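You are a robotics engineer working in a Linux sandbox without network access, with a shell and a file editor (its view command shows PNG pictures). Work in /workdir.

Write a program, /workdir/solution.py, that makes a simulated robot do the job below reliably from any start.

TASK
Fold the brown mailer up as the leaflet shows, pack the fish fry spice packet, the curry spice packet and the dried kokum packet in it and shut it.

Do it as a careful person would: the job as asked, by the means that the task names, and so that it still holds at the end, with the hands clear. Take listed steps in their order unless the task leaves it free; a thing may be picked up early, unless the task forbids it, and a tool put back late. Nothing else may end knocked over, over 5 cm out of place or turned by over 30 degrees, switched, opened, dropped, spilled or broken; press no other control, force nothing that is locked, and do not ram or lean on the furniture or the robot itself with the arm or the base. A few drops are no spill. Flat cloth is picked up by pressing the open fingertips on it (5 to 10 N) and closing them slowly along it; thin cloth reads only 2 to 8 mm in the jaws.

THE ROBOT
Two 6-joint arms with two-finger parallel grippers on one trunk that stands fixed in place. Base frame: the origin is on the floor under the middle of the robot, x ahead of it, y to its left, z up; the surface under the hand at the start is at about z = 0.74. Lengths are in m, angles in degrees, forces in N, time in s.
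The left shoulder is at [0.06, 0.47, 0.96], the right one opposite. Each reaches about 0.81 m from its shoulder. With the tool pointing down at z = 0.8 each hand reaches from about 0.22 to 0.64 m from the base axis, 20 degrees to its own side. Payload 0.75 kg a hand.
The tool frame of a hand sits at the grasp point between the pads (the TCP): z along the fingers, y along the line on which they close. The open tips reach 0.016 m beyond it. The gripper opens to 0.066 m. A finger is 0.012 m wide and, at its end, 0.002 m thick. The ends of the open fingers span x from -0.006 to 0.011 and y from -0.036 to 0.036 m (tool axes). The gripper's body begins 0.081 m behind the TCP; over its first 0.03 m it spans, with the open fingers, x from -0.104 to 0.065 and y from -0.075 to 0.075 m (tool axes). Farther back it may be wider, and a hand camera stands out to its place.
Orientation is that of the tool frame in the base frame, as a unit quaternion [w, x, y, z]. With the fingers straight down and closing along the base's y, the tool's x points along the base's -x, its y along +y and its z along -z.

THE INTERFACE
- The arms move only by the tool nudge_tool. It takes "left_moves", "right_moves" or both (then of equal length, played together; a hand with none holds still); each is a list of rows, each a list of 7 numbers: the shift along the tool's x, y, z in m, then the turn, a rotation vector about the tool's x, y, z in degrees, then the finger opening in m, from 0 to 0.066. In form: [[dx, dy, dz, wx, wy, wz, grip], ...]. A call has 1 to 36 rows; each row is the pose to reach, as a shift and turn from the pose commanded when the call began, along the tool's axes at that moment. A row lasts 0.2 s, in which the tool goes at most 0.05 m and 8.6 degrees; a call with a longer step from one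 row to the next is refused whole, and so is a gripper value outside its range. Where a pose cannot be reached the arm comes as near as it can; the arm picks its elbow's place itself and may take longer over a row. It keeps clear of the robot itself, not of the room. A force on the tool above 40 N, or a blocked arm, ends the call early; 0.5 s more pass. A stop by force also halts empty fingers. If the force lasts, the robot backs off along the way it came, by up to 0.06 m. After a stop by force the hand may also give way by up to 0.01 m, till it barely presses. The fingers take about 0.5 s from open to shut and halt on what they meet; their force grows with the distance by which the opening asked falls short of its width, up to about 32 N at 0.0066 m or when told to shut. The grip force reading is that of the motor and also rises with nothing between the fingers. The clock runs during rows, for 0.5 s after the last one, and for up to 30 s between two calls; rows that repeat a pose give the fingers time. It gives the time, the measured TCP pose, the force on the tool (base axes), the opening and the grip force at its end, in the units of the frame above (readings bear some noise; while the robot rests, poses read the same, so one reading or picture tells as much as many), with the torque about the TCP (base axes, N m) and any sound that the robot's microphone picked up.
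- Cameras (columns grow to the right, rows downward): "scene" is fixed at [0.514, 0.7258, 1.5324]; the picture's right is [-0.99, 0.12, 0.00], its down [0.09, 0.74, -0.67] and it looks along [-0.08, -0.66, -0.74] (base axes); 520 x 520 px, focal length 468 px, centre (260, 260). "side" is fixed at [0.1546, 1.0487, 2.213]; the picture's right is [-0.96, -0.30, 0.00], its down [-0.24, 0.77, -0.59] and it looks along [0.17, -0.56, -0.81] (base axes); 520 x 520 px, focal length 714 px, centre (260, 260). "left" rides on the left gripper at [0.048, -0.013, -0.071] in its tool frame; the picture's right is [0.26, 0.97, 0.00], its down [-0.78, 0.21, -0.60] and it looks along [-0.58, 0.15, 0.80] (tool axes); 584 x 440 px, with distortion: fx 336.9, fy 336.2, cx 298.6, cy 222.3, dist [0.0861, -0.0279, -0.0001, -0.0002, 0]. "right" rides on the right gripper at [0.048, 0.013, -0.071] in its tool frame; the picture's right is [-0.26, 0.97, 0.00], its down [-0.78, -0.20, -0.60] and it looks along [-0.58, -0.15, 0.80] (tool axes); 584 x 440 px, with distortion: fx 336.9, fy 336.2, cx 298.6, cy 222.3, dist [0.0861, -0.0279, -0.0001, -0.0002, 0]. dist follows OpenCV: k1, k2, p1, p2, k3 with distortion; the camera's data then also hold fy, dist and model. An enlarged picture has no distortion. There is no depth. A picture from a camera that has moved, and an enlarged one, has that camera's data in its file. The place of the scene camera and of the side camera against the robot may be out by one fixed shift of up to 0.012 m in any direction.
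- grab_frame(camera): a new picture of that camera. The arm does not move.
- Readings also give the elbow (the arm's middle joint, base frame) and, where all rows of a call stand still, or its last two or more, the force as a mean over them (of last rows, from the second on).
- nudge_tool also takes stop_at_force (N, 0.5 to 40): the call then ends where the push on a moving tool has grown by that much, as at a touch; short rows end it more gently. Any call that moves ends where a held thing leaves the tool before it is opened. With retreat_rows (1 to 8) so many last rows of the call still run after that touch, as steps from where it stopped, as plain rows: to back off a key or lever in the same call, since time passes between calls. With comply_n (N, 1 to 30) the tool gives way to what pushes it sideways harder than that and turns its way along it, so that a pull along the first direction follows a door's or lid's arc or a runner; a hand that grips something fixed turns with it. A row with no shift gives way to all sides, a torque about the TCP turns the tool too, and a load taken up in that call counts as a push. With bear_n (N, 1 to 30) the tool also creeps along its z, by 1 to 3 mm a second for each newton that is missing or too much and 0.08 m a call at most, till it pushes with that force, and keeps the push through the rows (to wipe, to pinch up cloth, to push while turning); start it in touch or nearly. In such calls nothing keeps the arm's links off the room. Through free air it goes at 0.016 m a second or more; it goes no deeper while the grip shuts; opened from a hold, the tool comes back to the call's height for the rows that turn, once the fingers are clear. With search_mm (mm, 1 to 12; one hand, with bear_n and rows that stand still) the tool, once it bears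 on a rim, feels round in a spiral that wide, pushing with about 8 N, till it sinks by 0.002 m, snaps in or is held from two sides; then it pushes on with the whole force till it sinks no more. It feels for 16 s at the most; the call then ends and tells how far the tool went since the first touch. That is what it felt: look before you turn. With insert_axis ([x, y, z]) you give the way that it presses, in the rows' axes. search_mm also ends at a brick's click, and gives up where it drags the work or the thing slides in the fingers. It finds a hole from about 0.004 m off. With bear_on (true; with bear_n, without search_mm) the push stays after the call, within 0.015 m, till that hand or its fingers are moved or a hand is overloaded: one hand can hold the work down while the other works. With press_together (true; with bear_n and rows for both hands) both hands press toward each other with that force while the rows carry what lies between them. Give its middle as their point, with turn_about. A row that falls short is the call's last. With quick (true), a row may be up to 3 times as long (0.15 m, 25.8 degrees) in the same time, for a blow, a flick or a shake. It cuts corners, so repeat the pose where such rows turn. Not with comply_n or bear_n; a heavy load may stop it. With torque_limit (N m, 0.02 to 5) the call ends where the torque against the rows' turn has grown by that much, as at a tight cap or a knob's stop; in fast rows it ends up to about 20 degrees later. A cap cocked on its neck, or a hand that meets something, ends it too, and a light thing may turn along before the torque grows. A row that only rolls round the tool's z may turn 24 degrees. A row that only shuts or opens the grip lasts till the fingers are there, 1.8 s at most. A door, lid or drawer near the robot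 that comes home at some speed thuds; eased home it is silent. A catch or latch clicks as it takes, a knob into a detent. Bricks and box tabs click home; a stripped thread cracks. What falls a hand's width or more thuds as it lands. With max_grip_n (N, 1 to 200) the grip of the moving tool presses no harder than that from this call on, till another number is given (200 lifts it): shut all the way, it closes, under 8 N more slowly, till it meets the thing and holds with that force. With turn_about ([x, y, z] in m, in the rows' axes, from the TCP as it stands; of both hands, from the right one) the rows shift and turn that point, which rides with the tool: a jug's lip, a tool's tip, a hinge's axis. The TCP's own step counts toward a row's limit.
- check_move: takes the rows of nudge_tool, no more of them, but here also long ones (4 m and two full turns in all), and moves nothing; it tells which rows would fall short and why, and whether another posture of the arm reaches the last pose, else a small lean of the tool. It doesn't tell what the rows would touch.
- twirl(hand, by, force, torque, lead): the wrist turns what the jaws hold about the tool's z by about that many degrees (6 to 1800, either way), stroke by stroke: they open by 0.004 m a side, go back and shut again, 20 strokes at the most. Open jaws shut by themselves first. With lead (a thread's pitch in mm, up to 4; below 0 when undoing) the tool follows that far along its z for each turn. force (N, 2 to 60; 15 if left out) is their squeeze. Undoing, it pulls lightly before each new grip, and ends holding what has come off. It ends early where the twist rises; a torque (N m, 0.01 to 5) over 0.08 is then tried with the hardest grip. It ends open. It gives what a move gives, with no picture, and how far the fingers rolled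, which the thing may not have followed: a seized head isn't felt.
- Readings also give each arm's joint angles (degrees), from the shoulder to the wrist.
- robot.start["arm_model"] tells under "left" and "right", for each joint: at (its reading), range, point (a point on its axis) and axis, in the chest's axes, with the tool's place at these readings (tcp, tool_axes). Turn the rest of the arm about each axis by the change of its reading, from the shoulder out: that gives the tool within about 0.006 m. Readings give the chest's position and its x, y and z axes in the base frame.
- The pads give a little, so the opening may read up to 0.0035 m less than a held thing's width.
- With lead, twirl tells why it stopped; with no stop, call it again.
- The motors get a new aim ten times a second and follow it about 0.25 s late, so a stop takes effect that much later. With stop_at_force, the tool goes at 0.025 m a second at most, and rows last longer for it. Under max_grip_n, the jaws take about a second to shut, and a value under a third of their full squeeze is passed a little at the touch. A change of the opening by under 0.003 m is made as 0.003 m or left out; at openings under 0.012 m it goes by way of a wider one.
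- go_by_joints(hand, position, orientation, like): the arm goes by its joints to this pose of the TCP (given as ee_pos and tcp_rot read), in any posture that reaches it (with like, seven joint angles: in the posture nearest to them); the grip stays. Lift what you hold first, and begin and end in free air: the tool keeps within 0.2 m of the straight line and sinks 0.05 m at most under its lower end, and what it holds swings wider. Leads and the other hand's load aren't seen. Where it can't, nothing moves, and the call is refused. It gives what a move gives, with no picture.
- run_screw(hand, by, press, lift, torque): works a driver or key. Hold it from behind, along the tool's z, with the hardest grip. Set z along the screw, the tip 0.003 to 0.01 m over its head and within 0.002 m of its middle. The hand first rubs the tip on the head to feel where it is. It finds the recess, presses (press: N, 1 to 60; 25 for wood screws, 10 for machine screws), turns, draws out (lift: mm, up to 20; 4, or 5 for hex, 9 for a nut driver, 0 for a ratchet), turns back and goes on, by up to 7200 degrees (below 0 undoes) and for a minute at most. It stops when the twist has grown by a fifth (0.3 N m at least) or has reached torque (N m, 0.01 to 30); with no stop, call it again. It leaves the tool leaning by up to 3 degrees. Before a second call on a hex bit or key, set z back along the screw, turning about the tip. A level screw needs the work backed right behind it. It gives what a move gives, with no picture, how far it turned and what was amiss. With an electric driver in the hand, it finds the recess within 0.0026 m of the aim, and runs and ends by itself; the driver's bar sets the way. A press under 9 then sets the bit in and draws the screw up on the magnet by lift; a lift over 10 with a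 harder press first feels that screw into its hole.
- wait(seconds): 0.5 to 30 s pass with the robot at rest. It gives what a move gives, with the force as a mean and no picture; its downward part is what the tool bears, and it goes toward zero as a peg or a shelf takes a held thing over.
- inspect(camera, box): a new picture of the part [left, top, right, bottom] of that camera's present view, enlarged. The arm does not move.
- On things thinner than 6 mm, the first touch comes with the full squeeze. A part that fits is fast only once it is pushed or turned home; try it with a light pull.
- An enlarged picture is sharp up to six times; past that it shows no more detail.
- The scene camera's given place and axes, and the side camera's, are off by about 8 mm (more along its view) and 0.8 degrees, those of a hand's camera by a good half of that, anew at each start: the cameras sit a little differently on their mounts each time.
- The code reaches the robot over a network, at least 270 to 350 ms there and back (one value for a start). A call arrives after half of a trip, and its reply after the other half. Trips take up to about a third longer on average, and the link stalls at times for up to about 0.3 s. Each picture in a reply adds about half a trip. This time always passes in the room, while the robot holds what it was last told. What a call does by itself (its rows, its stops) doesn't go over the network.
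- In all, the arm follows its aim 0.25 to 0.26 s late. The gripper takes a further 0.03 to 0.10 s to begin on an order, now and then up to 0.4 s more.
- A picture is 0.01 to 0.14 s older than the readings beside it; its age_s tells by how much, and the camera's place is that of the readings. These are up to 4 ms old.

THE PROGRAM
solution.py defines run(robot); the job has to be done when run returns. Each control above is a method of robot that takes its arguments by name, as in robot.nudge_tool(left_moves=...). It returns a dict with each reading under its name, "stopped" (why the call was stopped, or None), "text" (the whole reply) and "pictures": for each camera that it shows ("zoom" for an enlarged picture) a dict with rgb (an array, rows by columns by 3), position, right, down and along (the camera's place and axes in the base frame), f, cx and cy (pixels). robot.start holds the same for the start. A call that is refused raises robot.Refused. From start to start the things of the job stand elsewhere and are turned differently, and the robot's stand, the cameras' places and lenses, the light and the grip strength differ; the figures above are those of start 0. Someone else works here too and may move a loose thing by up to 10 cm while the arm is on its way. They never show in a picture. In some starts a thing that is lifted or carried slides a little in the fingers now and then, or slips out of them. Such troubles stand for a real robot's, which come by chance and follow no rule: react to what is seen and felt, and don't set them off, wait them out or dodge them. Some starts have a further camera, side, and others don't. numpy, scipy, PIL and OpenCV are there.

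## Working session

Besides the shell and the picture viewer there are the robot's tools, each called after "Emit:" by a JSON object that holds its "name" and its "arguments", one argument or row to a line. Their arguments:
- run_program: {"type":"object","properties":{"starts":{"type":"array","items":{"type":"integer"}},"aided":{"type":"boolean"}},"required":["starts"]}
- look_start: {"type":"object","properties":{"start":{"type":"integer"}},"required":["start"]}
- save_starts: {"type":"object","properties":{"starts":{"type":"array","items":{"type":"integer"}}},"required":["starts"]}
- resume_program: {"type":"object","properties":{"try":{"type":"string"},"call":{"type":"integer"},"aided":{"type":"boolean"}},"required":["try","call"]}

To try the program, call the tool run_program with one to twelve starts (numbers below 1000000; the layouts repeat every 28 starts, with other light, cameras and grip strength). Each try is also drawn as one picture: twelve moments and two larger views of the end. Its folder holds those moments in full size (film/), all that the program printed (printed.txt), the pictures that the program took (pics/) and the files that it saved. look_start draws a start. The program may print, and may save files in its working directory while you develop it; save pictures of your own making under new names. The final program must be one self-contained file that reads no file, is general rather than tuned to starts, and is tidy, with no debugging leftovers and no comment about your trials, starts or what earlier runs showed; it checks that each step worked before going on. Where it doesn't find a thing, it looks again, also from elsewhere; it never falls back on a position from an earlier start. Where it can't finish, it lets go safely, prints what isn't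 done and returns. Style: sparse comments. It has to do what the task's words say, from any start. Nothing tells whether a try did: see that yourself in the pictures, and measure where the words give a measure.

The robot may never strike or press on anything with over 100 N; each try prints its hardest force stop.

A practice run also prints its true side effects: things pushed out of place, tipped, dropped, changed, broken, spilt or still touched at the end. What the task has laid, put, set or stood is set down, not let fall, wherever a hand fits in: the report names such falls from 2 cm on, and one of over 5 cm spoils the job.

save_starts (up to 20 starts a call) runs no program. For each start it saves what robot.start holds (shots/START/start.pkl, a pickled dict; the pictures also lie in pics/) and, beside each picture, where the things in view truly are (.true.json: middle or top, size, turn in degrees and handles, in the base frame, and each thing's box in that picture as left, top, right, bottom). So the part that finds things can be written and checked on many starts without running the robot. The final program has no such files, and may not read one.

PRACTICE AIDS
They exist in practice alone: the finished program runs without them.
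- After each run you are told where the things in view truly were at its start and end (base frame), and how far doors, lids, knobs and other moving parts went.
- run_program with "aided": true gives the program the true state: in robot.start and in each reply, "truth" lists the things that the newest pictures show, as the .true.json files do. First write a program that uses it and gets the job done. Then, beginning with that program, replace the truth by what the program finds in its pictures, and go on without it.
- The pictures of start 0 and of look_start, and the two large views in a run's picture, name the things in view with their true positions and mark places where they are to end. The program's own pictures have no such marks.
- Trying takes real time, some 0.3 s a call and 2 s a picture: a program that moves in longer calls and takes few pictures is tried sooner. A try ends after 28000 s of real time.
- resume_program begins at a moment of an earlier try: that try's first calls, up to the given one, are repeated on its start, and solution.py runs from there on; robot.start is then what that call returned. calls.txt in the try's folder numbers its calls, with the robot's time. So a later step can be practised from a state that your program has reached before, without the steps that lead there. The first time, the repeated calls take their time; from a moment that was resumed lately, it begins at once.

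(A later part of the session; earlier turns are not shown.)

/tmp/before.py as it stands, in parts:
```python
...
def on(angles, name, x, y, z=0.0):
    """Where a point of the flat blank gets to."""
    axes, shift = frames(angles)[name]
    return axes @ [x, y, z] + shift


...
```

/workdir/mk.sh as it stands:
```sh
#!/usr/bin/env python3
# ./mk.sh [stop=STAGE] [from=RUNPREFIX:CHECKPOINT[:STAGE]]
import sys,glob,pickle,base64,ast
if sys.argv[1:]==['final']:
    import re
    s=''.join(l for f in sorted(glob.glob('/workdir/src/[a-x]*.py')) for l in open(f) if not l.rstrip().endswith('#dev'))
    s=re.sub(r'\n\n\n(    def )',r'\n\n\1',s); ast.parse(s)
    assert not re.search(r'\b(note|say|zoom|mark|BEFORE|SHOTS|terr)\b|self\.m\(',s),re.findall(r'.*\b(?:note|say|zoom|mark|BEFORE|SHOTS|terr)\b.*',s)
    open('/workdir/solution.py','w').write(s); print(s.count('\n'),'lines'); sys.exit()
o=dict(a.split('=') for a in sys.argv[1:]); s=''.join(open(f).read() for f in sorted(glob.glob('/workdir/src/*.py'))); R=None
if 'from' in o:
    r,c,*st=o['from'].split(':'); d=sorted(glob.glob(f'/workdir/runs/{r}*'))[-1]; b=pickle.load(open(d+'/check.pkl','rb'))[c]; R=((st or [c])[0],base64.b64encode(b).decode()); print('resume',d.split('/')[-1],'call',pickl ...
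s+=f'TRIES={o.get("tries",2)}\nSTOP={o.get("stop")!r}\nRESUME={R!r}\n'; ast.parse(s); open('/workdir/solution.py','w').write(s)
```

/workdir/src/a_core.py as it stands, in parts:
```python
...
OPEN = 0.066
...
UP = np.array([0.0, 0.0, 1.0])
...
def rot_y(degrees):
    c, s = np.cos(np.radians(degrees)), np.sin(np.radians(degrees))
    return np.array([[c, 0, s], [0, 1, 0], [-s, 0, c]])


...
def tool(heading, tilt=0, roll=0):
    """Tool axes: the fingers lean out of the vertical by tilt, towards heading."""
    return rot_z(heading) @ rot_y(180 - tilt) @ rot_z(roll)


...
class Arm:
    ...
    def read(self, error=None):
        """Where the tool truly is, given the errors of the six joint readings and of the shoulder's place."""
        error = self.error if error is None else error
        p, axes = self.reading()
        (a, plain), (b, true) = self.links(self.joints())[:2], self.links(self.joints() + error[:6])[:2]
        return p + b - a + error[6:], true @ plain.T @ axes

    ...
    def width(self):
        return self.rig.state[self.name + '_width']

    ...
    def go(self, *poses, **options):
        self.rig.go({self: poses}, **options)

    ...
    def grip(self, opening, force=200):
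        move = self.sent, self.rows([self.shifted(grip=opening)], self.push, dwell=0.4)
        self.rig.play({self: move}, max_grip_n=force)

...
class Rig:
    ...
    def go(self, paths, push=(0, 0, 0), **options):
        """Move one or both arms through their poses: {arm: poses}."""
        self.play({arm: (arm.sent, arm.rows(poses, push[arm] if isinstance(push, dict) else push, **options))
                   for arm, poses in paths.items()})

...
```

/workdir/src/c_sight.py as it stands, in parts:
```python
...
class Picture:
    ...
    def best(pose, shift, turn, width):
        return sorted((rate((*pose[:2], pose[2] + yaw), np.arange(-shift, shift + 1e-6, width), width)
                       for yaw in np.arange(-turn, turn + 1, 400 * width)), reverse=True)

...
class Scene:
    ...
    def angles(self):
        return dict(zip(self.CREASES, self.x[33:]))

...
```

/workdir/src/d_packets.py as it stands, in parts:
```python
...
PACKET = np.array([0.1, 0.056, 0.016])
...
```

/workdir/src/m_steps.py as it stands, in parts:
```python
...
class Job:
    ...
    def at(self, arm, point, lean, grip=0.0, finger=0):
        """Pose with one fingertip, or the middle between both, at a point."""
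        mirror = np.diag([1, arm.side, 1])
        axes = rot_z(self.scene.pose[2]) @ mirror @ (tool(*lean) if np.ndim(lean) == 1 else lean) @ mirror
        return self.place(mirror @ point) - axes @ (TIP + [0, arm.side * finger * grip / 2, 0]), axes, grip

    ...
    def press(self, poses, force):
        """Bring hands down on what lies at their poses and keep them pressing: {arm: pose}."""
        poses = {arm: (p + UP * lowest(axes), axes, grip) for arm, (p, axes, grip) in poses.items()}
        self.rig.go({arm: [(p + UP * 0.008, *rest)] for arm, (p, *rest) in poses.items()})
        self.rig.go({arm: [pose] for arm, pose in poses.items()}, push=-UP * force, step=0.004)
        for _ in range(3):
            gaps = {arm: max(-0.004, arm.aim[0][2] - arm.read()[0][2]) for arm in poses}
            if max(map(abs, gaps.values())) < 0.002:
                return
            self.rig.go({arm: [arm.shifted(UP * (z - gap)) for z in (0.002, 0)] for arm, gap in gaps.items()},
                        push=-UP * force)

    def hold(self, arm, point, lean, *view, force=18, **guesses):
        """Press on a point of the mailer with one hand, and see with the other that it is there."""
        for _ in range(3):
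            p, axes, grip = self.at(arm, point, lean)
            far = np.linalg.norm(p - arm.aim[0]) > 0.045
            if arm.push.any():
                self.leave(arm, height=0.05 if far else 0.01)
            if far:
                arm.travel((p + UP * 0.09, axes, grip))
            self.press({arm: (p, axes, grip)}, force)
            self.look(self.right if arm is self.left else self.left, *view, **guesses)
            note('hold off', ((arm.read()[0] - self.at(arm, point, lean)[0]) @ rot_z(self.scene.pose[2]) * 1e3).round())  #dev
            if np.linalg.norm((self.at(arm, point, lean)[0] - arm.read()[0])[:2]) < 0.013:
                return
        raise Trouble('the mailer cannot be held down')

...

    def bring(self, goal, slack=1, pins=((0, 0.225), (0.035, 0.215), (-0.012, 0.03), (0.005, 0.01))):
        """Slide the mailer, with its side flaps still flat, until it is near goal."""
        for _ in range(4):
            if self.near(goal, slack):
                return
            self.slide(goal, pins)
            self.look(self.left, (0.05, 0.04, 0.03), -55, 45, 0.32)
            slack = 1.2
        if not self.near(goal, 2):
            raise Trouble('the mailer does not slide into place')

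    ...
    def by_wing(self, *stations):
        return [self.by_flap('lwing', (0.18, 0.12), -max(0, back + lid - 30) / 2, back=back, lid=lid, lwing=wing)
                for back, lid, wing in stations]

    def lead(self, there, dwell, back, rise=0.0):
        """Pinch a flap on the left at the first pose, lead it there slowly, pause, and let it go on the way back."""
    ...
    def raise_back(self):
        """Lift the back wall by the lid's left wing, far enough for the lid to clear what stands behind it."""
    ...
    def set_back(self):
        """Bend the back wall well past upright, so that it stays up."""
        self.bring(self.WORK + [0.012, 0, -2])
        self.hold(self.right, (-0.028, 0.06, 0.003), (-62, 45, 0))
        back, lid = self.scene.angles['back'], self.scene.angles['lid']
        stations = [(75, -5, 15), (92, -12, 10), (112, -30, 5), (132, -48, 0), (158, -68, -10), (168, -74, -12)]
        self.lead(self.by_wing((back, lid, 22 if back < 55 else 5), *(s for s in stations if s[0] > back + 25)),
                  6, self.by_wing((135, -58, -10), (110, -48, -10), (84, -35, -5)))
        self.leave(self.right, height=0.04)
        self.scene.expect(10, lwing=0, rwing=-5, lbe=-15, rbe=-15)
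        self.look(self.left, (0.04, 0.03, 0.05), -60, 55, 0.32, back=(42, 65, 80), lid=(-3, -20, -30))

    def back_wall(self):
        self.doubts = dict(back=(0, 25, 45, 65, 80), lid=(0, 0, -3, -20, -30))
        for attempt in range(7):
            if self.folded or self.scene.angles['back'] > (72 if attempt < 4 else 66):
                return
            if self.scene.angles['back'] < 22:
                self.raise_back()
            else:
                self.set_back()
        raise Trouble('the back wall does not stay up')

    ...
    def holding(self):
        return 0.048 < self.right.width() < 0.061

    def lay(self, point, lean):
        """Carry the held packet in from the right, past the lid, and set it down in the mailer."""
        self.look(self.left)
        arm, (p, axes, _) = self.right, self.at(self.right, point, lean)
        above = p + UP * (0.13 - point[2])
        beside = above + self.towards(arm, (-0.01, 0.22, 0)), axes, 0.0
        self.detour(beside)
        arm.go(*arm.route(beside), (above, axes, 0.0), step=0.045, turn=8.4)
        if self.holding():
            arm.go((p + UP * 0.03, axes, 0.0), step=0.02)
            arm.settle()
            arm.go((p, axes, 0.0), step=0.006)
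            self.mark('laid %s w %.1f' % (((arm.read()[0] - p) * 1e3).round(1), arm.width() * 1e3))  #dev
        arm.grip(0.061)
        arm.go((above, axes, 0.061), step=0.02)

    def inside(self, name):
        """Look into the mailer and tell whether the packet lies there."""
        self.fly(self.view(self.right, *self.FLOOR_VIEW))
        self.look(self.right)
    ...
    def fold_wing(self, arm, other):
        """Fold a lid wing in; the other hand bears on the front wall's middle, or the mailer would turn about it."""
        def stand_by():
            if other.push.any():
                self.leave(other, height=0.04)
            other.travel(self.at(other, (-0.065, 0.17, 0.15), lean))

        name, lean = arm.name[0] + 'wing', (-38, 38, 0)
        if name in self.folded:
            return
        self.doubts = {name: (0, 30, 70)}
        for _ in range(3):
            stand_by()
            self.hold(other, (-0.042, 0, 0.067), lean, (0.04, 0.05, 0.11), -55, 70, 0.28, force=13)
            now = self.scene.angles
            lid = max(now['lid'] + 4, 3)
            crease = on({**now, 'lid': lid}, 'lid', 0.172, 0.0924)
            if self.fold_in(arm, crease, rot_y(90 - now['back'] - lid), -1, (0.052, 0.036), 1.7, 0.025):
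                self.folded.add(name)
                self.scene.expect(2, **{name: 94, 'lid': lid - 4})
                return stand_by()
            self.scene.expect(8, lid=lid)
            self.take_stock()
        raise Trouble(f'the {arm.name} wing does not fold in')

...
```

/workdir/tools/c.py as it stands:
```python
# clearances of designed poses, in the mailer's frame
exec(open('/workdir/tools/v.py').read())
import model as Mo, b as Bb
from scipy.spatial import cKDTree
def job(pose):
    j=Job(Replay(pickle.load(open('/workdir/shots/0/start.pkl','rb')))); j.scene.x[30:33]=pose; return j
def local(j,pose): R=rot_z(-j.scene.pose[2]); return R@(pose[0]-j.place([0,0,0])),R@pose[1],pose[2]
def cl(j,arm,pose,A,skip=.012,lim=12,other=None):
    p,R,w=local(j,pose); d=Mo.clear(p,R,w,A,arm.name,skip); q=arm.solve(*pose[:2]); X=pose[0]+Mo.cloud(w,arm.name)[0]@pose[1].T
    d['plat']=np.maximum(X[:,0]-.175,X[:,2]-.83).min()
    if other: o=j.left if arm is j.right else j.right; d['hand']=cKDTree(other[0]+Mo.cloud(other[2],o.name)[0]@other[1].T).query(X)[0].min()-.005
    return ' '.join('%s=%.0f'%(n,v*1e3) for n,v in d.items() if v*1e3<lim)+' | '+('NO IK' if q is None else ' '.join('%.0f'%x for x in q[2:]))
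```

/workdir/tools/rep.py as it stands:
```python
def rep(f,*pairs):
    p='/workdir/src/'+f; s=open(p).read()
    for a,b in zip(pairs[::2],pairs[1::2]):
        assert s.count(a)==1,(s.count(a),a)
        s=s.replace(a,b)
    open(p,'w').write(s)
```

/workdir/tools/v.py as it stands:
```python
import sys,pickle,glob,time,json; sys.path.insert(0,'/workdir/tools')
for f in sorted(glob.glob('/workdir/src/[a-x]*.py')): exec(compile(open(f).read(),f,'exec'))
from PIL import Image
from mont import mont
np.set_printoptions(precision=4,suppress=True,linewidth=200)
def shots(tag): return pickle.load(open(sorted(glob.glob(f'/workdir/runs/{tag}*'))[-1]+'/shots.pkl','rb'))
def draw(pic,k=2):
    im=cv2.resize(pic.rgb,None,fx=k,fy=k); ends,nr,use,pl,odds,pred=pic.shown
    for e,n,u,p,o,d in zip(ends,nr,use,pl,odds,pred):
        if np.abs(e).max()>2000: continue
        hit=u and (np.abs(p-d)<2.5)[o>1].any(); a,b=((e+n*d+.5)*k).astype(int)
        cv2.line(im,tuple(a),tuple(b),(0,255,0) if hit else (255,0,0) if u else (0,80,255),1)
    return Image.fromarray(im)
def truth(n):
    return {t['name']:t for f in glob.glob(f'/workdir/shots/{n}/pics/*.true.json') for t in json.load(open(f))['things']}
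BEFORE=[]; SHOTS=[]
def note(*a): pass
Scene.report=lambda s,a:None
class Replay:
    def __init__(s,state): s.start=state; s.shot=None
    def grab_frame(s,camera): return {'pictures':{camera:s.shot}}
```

```bash
cd /workdir; cat > /tmp/t1.py <<'E'
exec(open('/workdir/tools/c.py').read())
def path(j,arm,lid=3,gap=.025,radii=(0.052,0.036),finger=-1):
    crease=on({'back':90,'lid':lid},'lid',0.172,0.0924); axes=rot_y(-lid)
    def pose(inside,outside,grip,finger): return j.at(arm,crease+axes@[inside,outside,0],axes@tool(-90,50,0),grip,finger)
    def station(angle,radius,behind):
        c,s=np.cos(np.radians(angle)),np.sin(np.radians(angle)); inside=radius*s-0.004*c
        return pose(finger*inside,radius*c+0.004*s,np.clip(inside+behind,0,OPEN),finger)
    an=(-45,-10,20,45,70,90,110,135)
    P=[station(a,np.interp(a,(45,110),radii),gap) for a in an[:-1]]+[station(135,radii[1]-.005,gap-.006)]
    return list(zip(an,P))+[(172,pose(finger*.0015,-.016,0,0))]
base=dict(back=90,front=90,lid=3,tuck=75,lout=90,rout=90,ltop=90,rtop=90,lin=90,rin=90,lfe=90,rfe=90,lbe=90,rbe=90)
for box in [(0.325,0.111,2),(0.312,0.105,4),(0.345,0.125,-2)]:
 j=job(box); print('BOX',box)
 for pt,lean in [((-0.042,0,0.067),(-38,38,0)),((-0.035,0,0.063),(-38,38,0)),((-0.035,0,0.066),(-38,45,0)),((-0.034,0,0.066),(-32,45,0)),((-0.033,0,0.066),(-30,48,0))]:
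  for other,arm in((j.right,j.left),(j.left,j.right)):
    H=j.at(other,pt,lean); n=arm.name[0]+'wing'; best={}
    for a,P in path(j,arm):
        A={**base,n:max(a,0)}
        if arm is j.right: A['lwing']=93
        s=cl(j,other,H,A,skip=0,lim=30,other=P)
        for kv in s.split('|')[0].split():
            k,v=kv.split('='); best[k]=min(best.get(k,99),int(v))
    print(pt,lean,other.name[0],{k:v for k,v in best.items() if k in('front','hand','plat','tuck','lwing','rwing','lid')},s.split('|')[1])
E
python3 /tmp/t1.py
```

```text
BOX (0.325, 0.111, 2)
(-0.042, 0, 0.067) (-38, 38, 0) r {'front': -1, 'tuck': 15, 'plat': 10}  76 -41 34 65
(-0.042, 0, 0.067) (-38, 38, 0) l {'front': -1, 'tuck': 15, 'lwing': 18, 'plat': 7}  130 -92 19 118
(-0.035, 0, 0.063) (-38, 38, 0) r {'front': -1, 'tuck': 7, 'plat': 12}  76 -40 33 65
(-0.035, 0, 0.063) (-38, 38, 0) l {'front': -1, 'tuck': 7, 'lwing': 12, 'plat': 10}  130 -95 18 119
(-0.035, 0, 0.066) (-38, 45, 0) r {'front': -1, 'tuck': 18, 'plat': 6}  81 -59 29 84
(-0.035, 0, 0.066) (-38, 45, 0) l {'front': -1, 'tuck': 18, 'lwing': 15, 'plat': 4}  134 -118 25 144
(-0.034, 0, 0.066) (-32, 45, 0) r {'front': -1, 'tuck': 19, 'plat': 4}  78 -58 35 87
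(-0.034, 0, 0.066) (-32, 45, 0) l {'front': -1, 'tuck': 19, 'lwing': 20, 'plat': 3}  131 -105 28 139
(-0.033, 0, 0.066) (-30, 48, 0) r {'front': -1, 'tuck': 23, 'plat': 0}  78 -64 37 94
(-0.033, 0, 0.066) (-30, 48, 0) l {'front': -1, 'tuck': 23, 'lwing': 25, 'plat': 0}  132 -108 33 144
BOX (0.312, 0.105, 4)
(-0.042, 0, 0.067) (-38, 38, 0) r {'front': -1, 'tuck': 15, 'plat': 7}  81 -42 32 67
(-0.042, 0, 0.067) (-38, 38, 0) l {'front': -1, 'tuck': 15, 'lwing': 18, 'plat': 7}  129 -86 22 116
(-0.035, 0, 0.063) (-38, 38, 0) r {'front': -1, 'tuck': 7, 'plat': 5}  80 -42 31 66
(-0.035, 0, 0.063) (-38, 38, 0) l {'front': -1, 'tuck': 7, 'lwing': 12, 'plat': 3}  129 -88 21 118
(-0.035, 0, 0.066) (-38, 45, 0) r {'front': -1, 'tuck': 18, 'plat': 0}  85 -63 27 87
(-0.035, 0, 0.066) (-38, 45, 0) l {'front': -1, 'tuck': 18, 'lwing': 15, 'plat': -3}  132 -109 27 140
(-0.034, 0, 0.066) (-32, 45, 0) r {'front': -1, 'tuck': 19, 'plat': -3}  82 -61 33 89
(-0.034, 0, 0.066) (-32, 45, 0) l {'front': -1, 'tuck': 19, 'lwing': 20, 'plat': -5}  130 -98 31 136
(-0.033, 0, 0.066) (-30, 48, 0) r {'front': -1, 'tuck': 23, 'plat': -6}  83 -67 35 97
(-0.033, 0, 0.066) (-30, 48, 0) l {'front': -1, 'tuck': 23, 'lwing': 25, 'plat': -8}  130 -101 35 141
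BOX (0.345, 0.125, -2)
(-0.042, 0, 0.067) (-38, 38, 0) r {'front': -1, 'tuck': 15, 'plat': 20}  66 -38 39 64
(-0.042, 0, 0.067) (-38, 38, 0) l {'front': -1, 'tuck': 15, 'lwing': 18, 'plat': 21}  133 -108 13 125
(-0.035, 0, 0.063) (-38, 38, 0) r {'front': -1, 'tuck': 7, 'plat': 23}  66 -37 39 63
(-0.035, 0, 0.063) (-38, 38, 0) l {'front': -1, 'tuck': 7, 'lwing': 12, 'plat': 24}  132 -111 13 128
(-0.035, 0, 0.066) (-38, 45, 0) r {'front': -1, 'tuck': 18, 'plat': 17}  72 -54 34 79
(-0.035, 0, 0.066) (-38, 45, 0) l {'front': -1, 'tuck': 18, 'lwing': 15, 'plat': 20}  136 -136 22 154
(-0.034, 0, 0.066) (-32, 45, 0) r {'front': -1, 'tuck': 19, 'plat': 13}  67 -53 41 82
(-0.034, 0, 0.066) (-32, 45, 0) l {'front': -1, 'tuck': 19, 'lwing': 20, 'plat': 16}  134 -121 25 146
(-0.033, 0, 0.066) (-30, 48, 0) r {'front': -1, 'tuck': 23, 'plat': 12}  68 -58 42 89
(-0.033, 0, 0.066) (-30, 48, 0) l {'front': -1, 'tuck': 23, 'lwing': 25, 'plat': 14}  135 -123 29 151
```

```bash
cd /workdir; cat tools/slides.py; python3 tools/slides.py 093 091 | cut -c1-220 | head -90
```

```text
import sys,glob,re
for d in sorted(glob.glob('/workdir/runs/'+sys.argv[1]+'*')):
    L={}
    for l in open(d+'/log.txt'):
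        m=re.match(r'(\d+) (\d+)s ([lr]) \[(.*?)\] \[(.*?)\] F \[(.*?)\] w(\S+).*\| (\S+ \S+ \S+ \S+)?',l)
        if m: L.setdefault(int(m[1]),{})[m[3]]=dict(t=int(m[2]),p=list(map(int,m[4].split())),e=list(map(int,m[5].split())),F=list(map(int,m[6].split())),b=m[8])
    out=[]
    for n in L:
        a,b=L.get(n-1,{}),L[n]
        if len(a)==2==len(b) and all(x[h]['p'][2]<767 for x in(a,b) for h in 'lr') and b['l']['t']-a['l']['t']>2:
            out.append('  %d l%s→%s F%d→%d ez%d  r F%d→%d e%s | %s → %s'%(n,a['l']['p'][:2],b['l']['p'][:2],a['l']['F'][2],b['l']['F'][2],b['l']['e'][2],a['r']['F'][2],b['r']['F'][2],b['r']['e'][:2],a['l']['b'],b['l']['b']))
    print(d[-11:]); print('\n'.join(out[:6]))
93_start125
  16 l[505, 229]→[470, 368] F15→8 ez0  r F19→5 e[-9, -4] | 310 157 0 -15/0 → 299 240 0 0/0
  62 l[291, 267]→[406, 264] F8→10 ez1  r F16→7 e[1, -8] | 300 236 -1 -1/0 → 383 232 -1 -2/0
  123 l[468, 447]→[398, 460] F15→6 ez0  r F18→6 e[-2, -1] | 418 225 0 -14/0 → 401 232 0 -8/0
  147 l[467, 449]→[400, 461] F16→6 ez1  r F18→6 e[-1, -2] | 412 227 -1 -14/0 → 398 231 0 -7/0
93_start126
  16 l[470, 334]→[515, 367] F14→7 ez0  r F16→7 e[-4, -2] | 347 155 0 23/0 → 325 230 0 3/0
  54 l[359, 442]→[417, 446] F17→3 ez-3  r F18→4 e[-12, -7] | 321 227 0 2/0 → 349 235 0 2/0
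  69 l[385, 451]→[467, 444] F18→9 ez-3  r F14→9 e[-1, -3] | 349 236 0 2/0 → 365 237 -1 2/0
  78 l[368, 460]→[434, 459] F17→8 ez0  r F16→6 e[-1, -2] | 365 235 -1 2/0 → 386 237 0 -4/0
93_start127
  16 l[420, 237]→[481, 376] F13→6 ez-1  r F12→8 e[-4, 1] | 278 75 0 12/0 → 305 242 0 -1/0
  25 l[477, 368]→[473, 366] F9→9 ez0  r F13→8 e[3, -1] | 304 243 0 -1/0 → 302 241 0 -1/0
  63 l[287, 264]→[407, 263] F18→10 ez-1  r F15→5 e[4, -7] | 298 234 -1 -1/0 → 392 233 -1 -3/0
93_start128
  17 l[512, 181]→[470, 363] F16→7 ez0  r F17→4 e[-3, -9] | 308 189 0 -37/0 → 294 251 0 -2/0
  27 l[468, 367]→[473, 359] F15→11 ez0  r F13→8 e[-6, 3] | 292 252 0 -1/0 → 297 245 0 -1/0
  67 l[287, 264]→[403, 264] F14→9 ez0  r F18→6 e[2, -9] | 295 237 -1 -1/0 → 394 238 -1 -4/0
93_start129
  16 l[448, 360]→[477, 361] F13→8 ez0  r F19→8 e[2, 1] | 309 199 0 15/0 → 299 239 0 2/0
  56 l[284, 260]→[405, 263] F16→8 ez0  r F16→8 e[5, -8] | 295 231 -1 1/0 → 397 236 -1 -4/0
93_start130
  16 l[571, 429]→[511, 353] F18→11 ez0  r F11→11 e[19, 7] | 451 259 0 20/0 → 354 246 0 1/0
  26 l[529, 368]→[517, 364] F13→9 ez0  r F16→8 e[4, -2] | 354 251 0 0/0 → 342 246 0 0/0
  64 l[384, 449]→[468, 443] F11→8 ez0  r F14→9 e[1, -4] | 340 239 0 0/0 → 398 239 0 -6/0
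93_start131
  16 l[510, 189]→[470, 372] F14→9 ez-1  r F15→5 e[-9, -5] | 308 117 0 -16/0 → 290 248 0 0/0
  26 l[471, 370]→[470, 364] F15→9 ez0  r F14→8 e[-3, 3] | 290 248 0 0/0 → 289 245 0 0/0
  64 l[281, 274]→[407, 263] F9→6 ez0  r F17→8 e[3, -10] | 288 240 -1 -1/0 → 388 232 -1 -3/0
93_start132
  17 l[526, 365]→[516, 365] F16→10 ez1  r F16→8 e[4, 1] | 380 210 0 12/0 → 346 236 0 2/0
  55 l[380, 449]→[467, 445] F11→6 ez0  r F15→7 e[0, -3] | 343 230 0 1/0 → 398 235 0 -7/0
93_start133
  16 l[404, 251]→[481, 376] F10→6 ez1  r F12→8 e[-5, -3] | 273 84 0 18/0 → 299 242 0 1/0
  54 l[288, 264]→[405, 263] F12→10 ez0  r F18→6 e[2, -9] | 296 236 -1 1/0 → 386 237 -1 -3/0
93_start134
  17 l[483, 346]→[483, 367] F19→9 ez0  r F14→6 e[-6, -4] | 320 203 0 8/0 → 302 235 0 1/0
  57 l[296, 256]→[404, 264] F20→11 ez-1  r F16→6 e[3, -9] | 299 229 -1 0/0 → 380 235 -1 -2/0
93_start135
  16 l[597, 367]→[514, 363] F16→11 ez0  r F14→13 e[-2, 11] | 397 313 0 -21/0 → 343 258 0 -4/0
  25 l[524, 372]→[515, 364] F14→7 ez1  r F16→8 e[-4, 4] | 343 258 0 -4/0 → 339 246 0 -2/0
  63 l[380, 456]→[467, 444] F15→7 ez1  r F14→9 e[-1, -3] | 337 243 0 -1/0 → 396 238 0 -7/0
93_start136
  17 l[436, 404]→[521, 349] F12→7 ez0  r F13→9 e[7, 4] | 358 204 0 36/0 → 341 239 0 3/0
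  55 l[369, 453]→[469, 443] F6→10 ez0  r F19→7 e[1, -4] | 340 236 0 3/0 → 396 236 0 -6/0
```

```bash
cd /workdir; cp -r src old/src_093; python3 - <<'E'
exec(open('/workdir/tools/rep.py').read())
rep('m_steps.py',
"gaps = {arm: max(-0.004, arm.aim[0][2] - arm.read()[0][2]) for arm in poses}",
"gaps = {arm: np.clip(arm.aim[0][2] - arm.read()[0][2], -0.004, 0.006) for arm in poses}",
"""            if np.linalg.norm((self.at(arm, point, lean)[0] - arm.read()[0])[:2]) < 0.013:
""","""            off = arm.read()[0] - self.at(arm, point, lean)[0]
            if np.linalg.norm(off[:2]) < 0.013 and off[2] > -0.014:
""",
"pins=((0, 0.225), (0.035, 0.215), (-0.012, 0.03), (0.005, 0.01))","pins=((0, 0.225), (0.012, 0.22), (-0.012, 0.03), (0.005, 0.01))",
'''        """Bend the back wall well past upright, so that it stays up."""
        self.bring(self.WORK + [0.012, 0, -2])
        self.hold(self.right, (-0.028, 0.06, 0.003), (-62, 45, 0))
        back, lid = self.scene.angles['back'], self.scene.angles['lid']
        stations = [(75, -5, 15), (92, -12, 10), (112, -30, 5), (132, -48, 0), (158, -68, -10), (168, -74, -12)]
        self.lead(self.by_wing((back, lid, 22 if back < 55 else 5), *(s for s in stations if s[0] > back + 25)),
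                  6, self.by_wing((135, -58, -10), (110, -48, -10), (84, -35, -5)))
''','''        """Bend the back wall well past upright, so that it stays up.

        The lid is bent back meanwhile; a second time less so, for its wings may jam on the ears.
        """
        self.bring(self.WORK + [0.012, 0, -2])
        self.hold(self.right, (-0.036, 0.055, 0.003), (-54, 48, 0))
        back, lid = self.scene.angles['back'], self.scene.angles['lid']
        if back < 55:
            there = [(back, lid, 22), (75, -5, 15), (92, -12, 10), (112, -30, 5), (132, -48, 0), (168, -74, -12)]
        else:
            there = [(back, lid, 5), (112, -30, 5), (132, -40, 0), (164, -58, -12)]
        self.lead(self.by_wing(*there), 6, self.by_wing((135, -58, -10), (110, -48, -10), (84, -35, -5)))
''',
"""        for attempt in range(7):
            if self.folded or self.scene.angles['back'] > (72 if attempt < 4 else 66):
                return
            if self.scene.angles['back'] < 22:
                self.raise_back()
            else:
                self.set_back()
""","""        bends = 0
        for _ in range(8):
            back, free = self.scene.angles['back'], bends < 3 and self.scene.angles['front'] < 11
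            if self.folded or back > (76.5 if free else 66):
                return
            if back < 22:
                self.raise_back()
            else:
                self.set_back()
                bends += 1
""",
"""        arm.grip(0.061)
        arm.go((above, axes, 0.061), step=0.02)
""","""        arm.grip(0.061)
        free = p + UP * max(0.006, PACKET[2] * (len(self.packed) + 1) + 0.016 - point[2])
        arm.go((free, axes, 0.061), (free, axes, 0.04), step=0.01, dwell=0.2)
        self.mark('freed %.1f' % (arm.width() * 1e3))  #dev
        arm.go((above, axes, 0.061 if self.holding() else 0.04), step=0.02)
""",
'''        """Carry the held packet in from the right, past the lid, and set it down in the mailer."""
''','''        """Carry the held packet in from the right, past the lid, and set it down in the mailer.

        The open fingers are a tight fit between the walls and would lift the mailer, so they close again on the way up.
        """
''',
"self.hold(other, (-0.042, 0, 0.067), lean,","self.hold(other, (-0.036, 0, 0.065), lean,",
"(-38, 38, 0)","(-38, 40, 0)")
E
grep -hE -A1 'farthest.*back=1[45][0-9]' runs/09[13]*/notes.txt | grep look | grep -oE ' back=[0-9]+(\([0-9]+\))?' | sort | uniq -c
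```

```text
      1  back=74(74)
      1  back=77(76)
      5  back=77(77)
      3  back=78(77)
      5  back=78(78)
      2  back=79(78)
      4  back=79(79)
      1  back=80(80)
      2  back=81(80)
```

```bash
cd /workdir; python3 - <<'E'
exec(open('/workdir/tools/rep.py').read())
rep('m_steps.py',
"""            there = [(back, lid, 22), (75, -5, 15), (92, -12, 10), (112, -30, 5), (132, -48, 0), (168, -74, -12)]
        else:
            there = [(back, lid, 5), (112, -30, 5), (132, -40, 0), (164, -58, -12)]
""","""            there = [(back, lid, 22), (75, -5, 15), (92, -12, 10), (112, -30, 5), (132, -48, 0), (158, -68, -10),
                     (168, -74, -12)]
        else:
            there = [(back, lid, 5), (112, -30, 5), (132, -40, 0), (150, -49, -8), (164, -58, -12)]
""","(76.5 if free else 66)","(76 if free else 66)")
E
./mk.sh tries=4; python3 tools/dry.py all 2>&1 | tail -32 | cut -c1-200
```

```text
0 295 calls 661 s  24x LEAN right 3.5 -4.0 [0.35 0.01 0.82] {('front_wall', 1148, 'l', 'hands'): -3, ('right_latch', 1426, 'r', 'hands'): -1}
25 ['detour 0.03 0.00801078022198294 0.0355770924648275', 'detour 0.03 0.008010780221982924 0.035577092464827', 'detour PULL [  0.651  -0.174   0.752 126.      0. ']
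```

Emit:
{"name": "run_program", "arguments": {
  "starts": [125,126,127,130,135,6,100,108,117,124,121,123],
  "aided": true
}}

```text
start 125: the program ran to its end; ended at 825 s after 411 calls; force stops 0; side effects: none; picture: runs/094_start125/film.png
truly, at the start (base frame, m): brown mailer middle [0.31, 0.157, 0.741], turned -105.0 degrees; fish fry spice packet middle [0.359, -0.209, 0.752], turned -75.0 degrees; brown mailer inside top [0.314, 0.156, 0.743], turned -105.0 degrees; curry spice packet middle [0.452, -0.19, 0.752], turned -82.0 degrees; dried kokum packet middle [0.545, -0.17, 0.752], turned -76.0 degrees; brown mailer back wall middle [0.395, 0.133, 0.741], turned to -0.0 degrees (shut 90.0, open 0.0); brown mailer right inner wall middle [0.251, -0.054, 0.741], turned to 0.0 degrees (shut 90.0, open 0.0); brown mailer right back ear middle [0.36, 0.015, 0.741], turned to 0.0 degrees (shut 90.0, open 0.0); brown mailer right wall top middle [0.262, -0.017, 0.741], turned to 0.0 degrees (shut 90.0, open 0.0); brown mailer right outer wall middle [0.272, 0.022, 0.741], turned to -0.0 degrees (shut 90.0, open 0.0); narrow parcel tray middle [0.452, -0.19, 0.745], turned -78.0 degrees; brown mailer front wall middle [0.225, 0.18, 0.741], turned to -0.0 degrees (shut 90.0, open 0.0); brown mailer lid middle [0.478, 0.11, 0.741], turned to -0.0 degrees (shut 90.0, open 0.0); brown mailer right front ear middle [0.194, 0.061, 0.741], turned to -0.0 degrees (shut 90.0, open 0.0); brown mailer right lid wing middle [0.445, -0.004, 0.741], turned to 0.0 degrees (shut 90.0, open 0.0); brown mailer left back ear middle [0.426, 0.252, 0.741], turned to 0.0 degrees (shut 90.0, open 0.0)
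truly, at the end (base frame, m): brown mailer middle [0.324, 0.113, 0.741], turned -86.0 degrees; fish fry spice packet middle [0.322, 0.116, 0.751], turned -86.0 degrees; brown mailer inside top [0.328, 0.114, 0.743], turned -86.0 degrees; curry spice packet middle [0.326, 0.114, 0.767], turned -87.0 degrees; dried kokum packet middle [0.322, 0.116, 0.783], turned -87.0 degrees; brown mailer left wall top middle [0.318, 0.213, 0.814], turned to 91.3 degrees (shut 90.0, open 0.0); brown mailer left outer wall middle [0.317, 0.217, 0.778], turned to 89.6 degrees (shut 90.0, open 0.0); brown mailer left lid wing middle [0.321, 0.204, 0.786], turned to 93.0 degrees (shut 90.0, open 0.0); brown mailer left inner wall middle [0.318, 0.21, 0.779], turned to 88.1 degrees (shut 90.0, open 0.0); brown mailer left front ear middle [0.289, 0.211, 0.777], turned to 89.5 degrees (shut 90.0, open 0.0); brown mailer left back ear middle [0.346, 0.215, 0.776], turned to 89.5 degrees (shut 90.0, open 0.0); narrow parcel tray middle [0.452, -0.19, 0.745], turned -78.0 degrees; brown mailer right wall top middle [0.33, 0.013, 0.814], turned to 93.3 degrees (shut 90.0, open 0.0); brown mailer right outer wall middle [0.331, 0.01, 0.778], turned to 89.6 degrees (shut 90.0, open 0.0); brown mailer right front ear middle [0.301, 0.012, 0.777], turned to 89.5 degrees (shut 90.0, open 0.0); brown mailer lid middle [0.324, 0.113, 0.812], turned to 91.4 degrees (shut 90.0, open 0.0)
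truly, parts that move: brown mailer back wall turns from 90 (shut) to 0 (open) degrees: -0 at the start, -0 to 147.3 on the way, 91 at the end; brown mailer right inner wall turns from 90 (shut) to 0 (open) degrees: 0 at the start, 0 to 110.2 on the way, 86 at the end; brown mailer right back ear turns from 90 (shut) to 0 (open) degrees: 0 at the start, -27.9 to 172 on the way, 89.5 at the end; brown mailer right wall top turns from 90 (shut) to 0 (open) degrees: 0 at the start, -0.2 to 99.3 on the way, 93.3 at the end; brown mailer right outer wall turns from 90 (shut) to 0 (open) degrees: -0 at the start, -0.5 to 90.4 on the way, 89.6 at the end; brown mailer front wall turns from 90 (shut) to 0 (open) degrees: -0 at the start, -0 to 121.8 on the way, 89.3 at the end; brown mailer lid turns from 90 (shut) to 0 (open) degrees: -0 at the start, -51.4 to 91.5 on the way, 91.4 at the end; brown mailer right front ear turns from 90 (shut) to 0 (open) degrees: -0 at the start, -1.2 to 172 on the way, 89.5 at the end

start 126: the program ran to its end; ended at 694 s after 361 calls; force stops 0; side effects: none; picture: runs/094_start126/film.png
truly, at the start (base frame, m): brown mailer middle [0.347, 0.155, 0.741], turned -67.0 degrees; fish fry spice packet middle [0.564, -0.201, 0.752], turned 86.0 degrees; brown mailer inside top [0.351, 0.156, 0.743], turned -67.0 degrees; curry spice packet middle [0.47, -0.189, 0.752], turned 79.0 degrees; dried kokum packet middle [0.375, -0.178, 0.752], turned 85.0 degrees; brown mailer front wall middle [0.266, 0.121, 0.741], turned to -0.0 degrees (shut 90.0, open 0.0); brown mailer right front ear middle [0.315, 0.008, 0.741], turned to -0.0 degrees (shut 90.0, open 0.0); brown mailer right outer wall middle [0.401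, 0.026, 0.741], turned to -0.0 degrees (shut 90.0, open 0.0); brown mailer back wall middle [0.428, 0.189, 0.741], turned to -0.0 degrees (shut 90.0, open 0.0); brown mailer right wall top middle [0.417, -0.011, 0.741], turned to 0.0 degrees (shut 90.0, open 0.0); brown mailer right back ear middle [0.474, 0.075, 0.741], turned to 0.0 degrees (shut 90.0, open 0.0); brown mailer left front ear middle [0.22, 0.234, 0.741], turned to -0.0 degrees (shut 90.0, open 0.0); brown mailer left outer wall middle [0.293, 0.284, 0.741], turned to -0.0 degrees (shut 90.0, open 0.0); brown mailer right inner wall middle [0.432, -0.047, 0.741], turned to 0.0 degrees (shut 90.0, open 0.0); brown mailer left back ear middle [0.379, 0.301, 0.741], turned to 0.0 degrees (shut 90.0, open 0.0); brown mailer lid middle [0.508, 0.223, 0.741], turned to -0.0 degrees (shut 90.0, open 0.0)
truly, at the end (base frame, m): brown mailer middle [0.309, 0.114, 0.741], turned -86.0 degrees; fish fry spice packet middle [0.308, 0.119, 0.751], turned 94.0 degrees; brown mailer inside top [0.313, 0.114, 0.743], turned -86.0 degrees; curry spice packet middle [0.309, 0.116, 0.767], turned 95.0 degrees; dried kokum packet middle [0.307, 0.117, 0.783], turned 94.0 degrees; brown mailer left wall top middle [0.302, 0.214, 0.814], turned to 91.4 degrees (shut 90.0, open 0.0); brown mailer left outer wall middle [0.301, 0.217, 0.778], turned to 89.6 degrees (shut 90.0, open 0.0); brown mailer left lid wing middle [0.305, 0.205, 0.786], turned to 93.1 degrees (shut 90.0, open 0.0); brown mailer left inner wall middle [0.302, 0.21, 0.779], turned to 88.0 degrees (shut 90.0, open 0.0); brown mailer left back ear middle [0.33, 0.216, 0.776], turned to 89.5 degrees (shut 90.0, open 0.0); brown mailer left front ear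 middle [0.273, 0.212, 0.777], turned to 89.5 degrees (shut 90.0, open 0.0); brown mailer right wall top middle [0.317, 0.014, 0.814], turned to 93.9 degrees (shut 90.0, open 0.0); narrow parcel tray middle [0.47, -0.189, 0.745], turned 83.0 degrees; brown mailer right outer wall middle [0.317, 0.011, 0.778], turned to 89.6 degrees (shut 90.0, open 0.0); brown mailer right front ear middle [0.288, 0.012, 0.777], turned to 89.5 degrees (shut 90.0, open 0.0); brown mailer right inner wall middle [0.317, 0.018, 0.778], turned to 85.6 degrees (shut 90.0, open 0.0)
truly, parts that move: brown mailer front wall turns from 90 (shut) to 0 (open) degrees: -0 at the start, -0 to 137.9 on the way, 89.3 at the end; brown mailer right front ear turns from 90 (shut) to 0 (open) degrees: -0 at the start, -9.2 to 172 on the way, 89.5 at the end; brown mailer right outer wall turns from 90 (shut) to 0 (open) degrees: -0 at the start, -0.1 to 90.3 on the way, 89.6 at the end; brown mailer back wall turns from 90 (shut) to 0 (open) degrees: -0 at the start, -0 to 151.3 on the way, 91 at the end; brown mailer right wall top turns from 90 (shut) to 0 (open) degrees: 0 at the start, -0.2 to 99.1 on the way, 93.9 at the end; brown mailer right back ear turns from 90 (shut) to 0 (open) degrees: 0 at the start, -44.6 to 172 on the way, 89.5 at the end; brown mailer left front ear turns from 90 (shut) to 0 (open) degrees: -0 at the start, -6.8 to 172 on the way, 89.5 at the end; brown mailer left outer wall turns from 90 (shut) to 0 (open) degrees: -0 at the start, -0.1 to 90.4 on the way, 89.6 at the end

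start 127: the program ran to its end; ended at 704 s after 357 calls; force stops 0; side effects: none; picture: runs/094_start127/film.png
truly, at the start (base frame, m): brown mailer middle [0.278, 0.075, 0.741], turned -78.0 degrees; fish fry spice packet middle [0.325, -0.292, 0.752], turned -112.0 degrees; brown mailer inside top [0.282, 0.076, 0.743], turned -78.0 degrees; curry spice packet middle [0.411, -0.332, 0.752], turned -119.0 degrees; dried kokum packet middle [0.497, -0.372, 0.752], turned -113.0 degrees; narrow parcel tray middle [0.411, -0.332, 0.745], turned -115.0 degrees; brown mailer right outer wall middle [0.308, -0.061, 0.741], turned to -0.0 degrees (shut 90.0, open 0.0); brown mailer right front ear middle [0.22, -0.063, 0.741], turned to -0.0 degrees (shut 90.0, open 0.0); brown mailer right wall top middle [0.317, -0.1, 0.741], turned to 0.0 degrees (shut 90.0, open 0.0); brown mailer right back ear middle [0.389, -0.026, 0.741], turned to 0.0 degrees (shut 90.0, open 0.0); brown mailer front wall middle [0.192, 0.056, 0.741], turned to -0.0 degrees (shut 90.0, open 0.0); brown mailer back wall middle [0.364, 0.094, 0.741], turned to -0.0 degrees (shut 90.0, open 0.0); brown mailer right inner wall middle [0.325, -0.138, 0.741], turned to 0.0 degrees (shut 90.0, open 0.0); brown mailer right lid wing middle [0.473, -0.003, 0.741], turned to 0.0 degrees (shut 90.0, open 0.0); brown mailer lid middle [0.448, 0.113, 0.741], turned to -0.0 degrees (shut 90.0, open 0.0); brown mailer left front ear middle [0.167, 0.177, 0.741], turned to -0.0 degrees (shut 90.0, open 0.0)
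truly, at the end (base frame, m): brown mailer middle [0.324, 0.113, 0.741], turned -87.0 degrees; fish fry spice packet middle [0.326, 0.116, 0.751], turned -86.0 degrees; brown mailer inside top [0.328, 0.113, 0.743], turned -87.0 degrees; curry spice packet middle [0.326, 0.105, 0.767], turned -87.0 degrees; dried kokum packet middle [0.326, 0.112, 0.783], turned -87.0 degrees; brown mailer left wall top middle [0.319, 0.213, 0.814], turned to 90.7 degrees (shut 90.0, open 0.0); brown mailer left outer wall middle [0.319, 0.216, 0.778], turned to 89.6 degrees (shut 90.0, open 0.0); brown mailer left lid wing middle [0.322, 0.203, 0.786], turned to 92.8 degrees (shut 90.0, open 0.0); brown mailer left front ear middle [0.29, 0.211, 0.777], turned to 89.5 degrees (shut 90.0, open 0.0); brown mailer left inner wall middle [0.32, 0.209, 0.779], turned to 88.8 degrees (shut 90.0, open 0.0); brown mailer left back ear middle [0.347, 0.214, 0.776], turned to 89.5 degrees (shut 90.0, open 0.0); narrow parcel tray middle [0.411, -0.332, 0.745], turned -115.0 degrees; brown mailer right wall top middle [0.329, 0.013, 0.814], turned to 93.3 degrees (shut 90.0, open 0.0); brown mailer right outer wall middle [0.329, 0.009, 0.778], turned to 89.6 degrees (shut 90.0, open 0.0); brown mailer right front ear middle [0.3, 0.011, 0.777], turned to 89.5 degrees (shut 90.0, open 0.0); brown mailer lid middle [0.325, 0.113, 0.812], turned to 91.4 degrees (shut 90.0, open 0.0)
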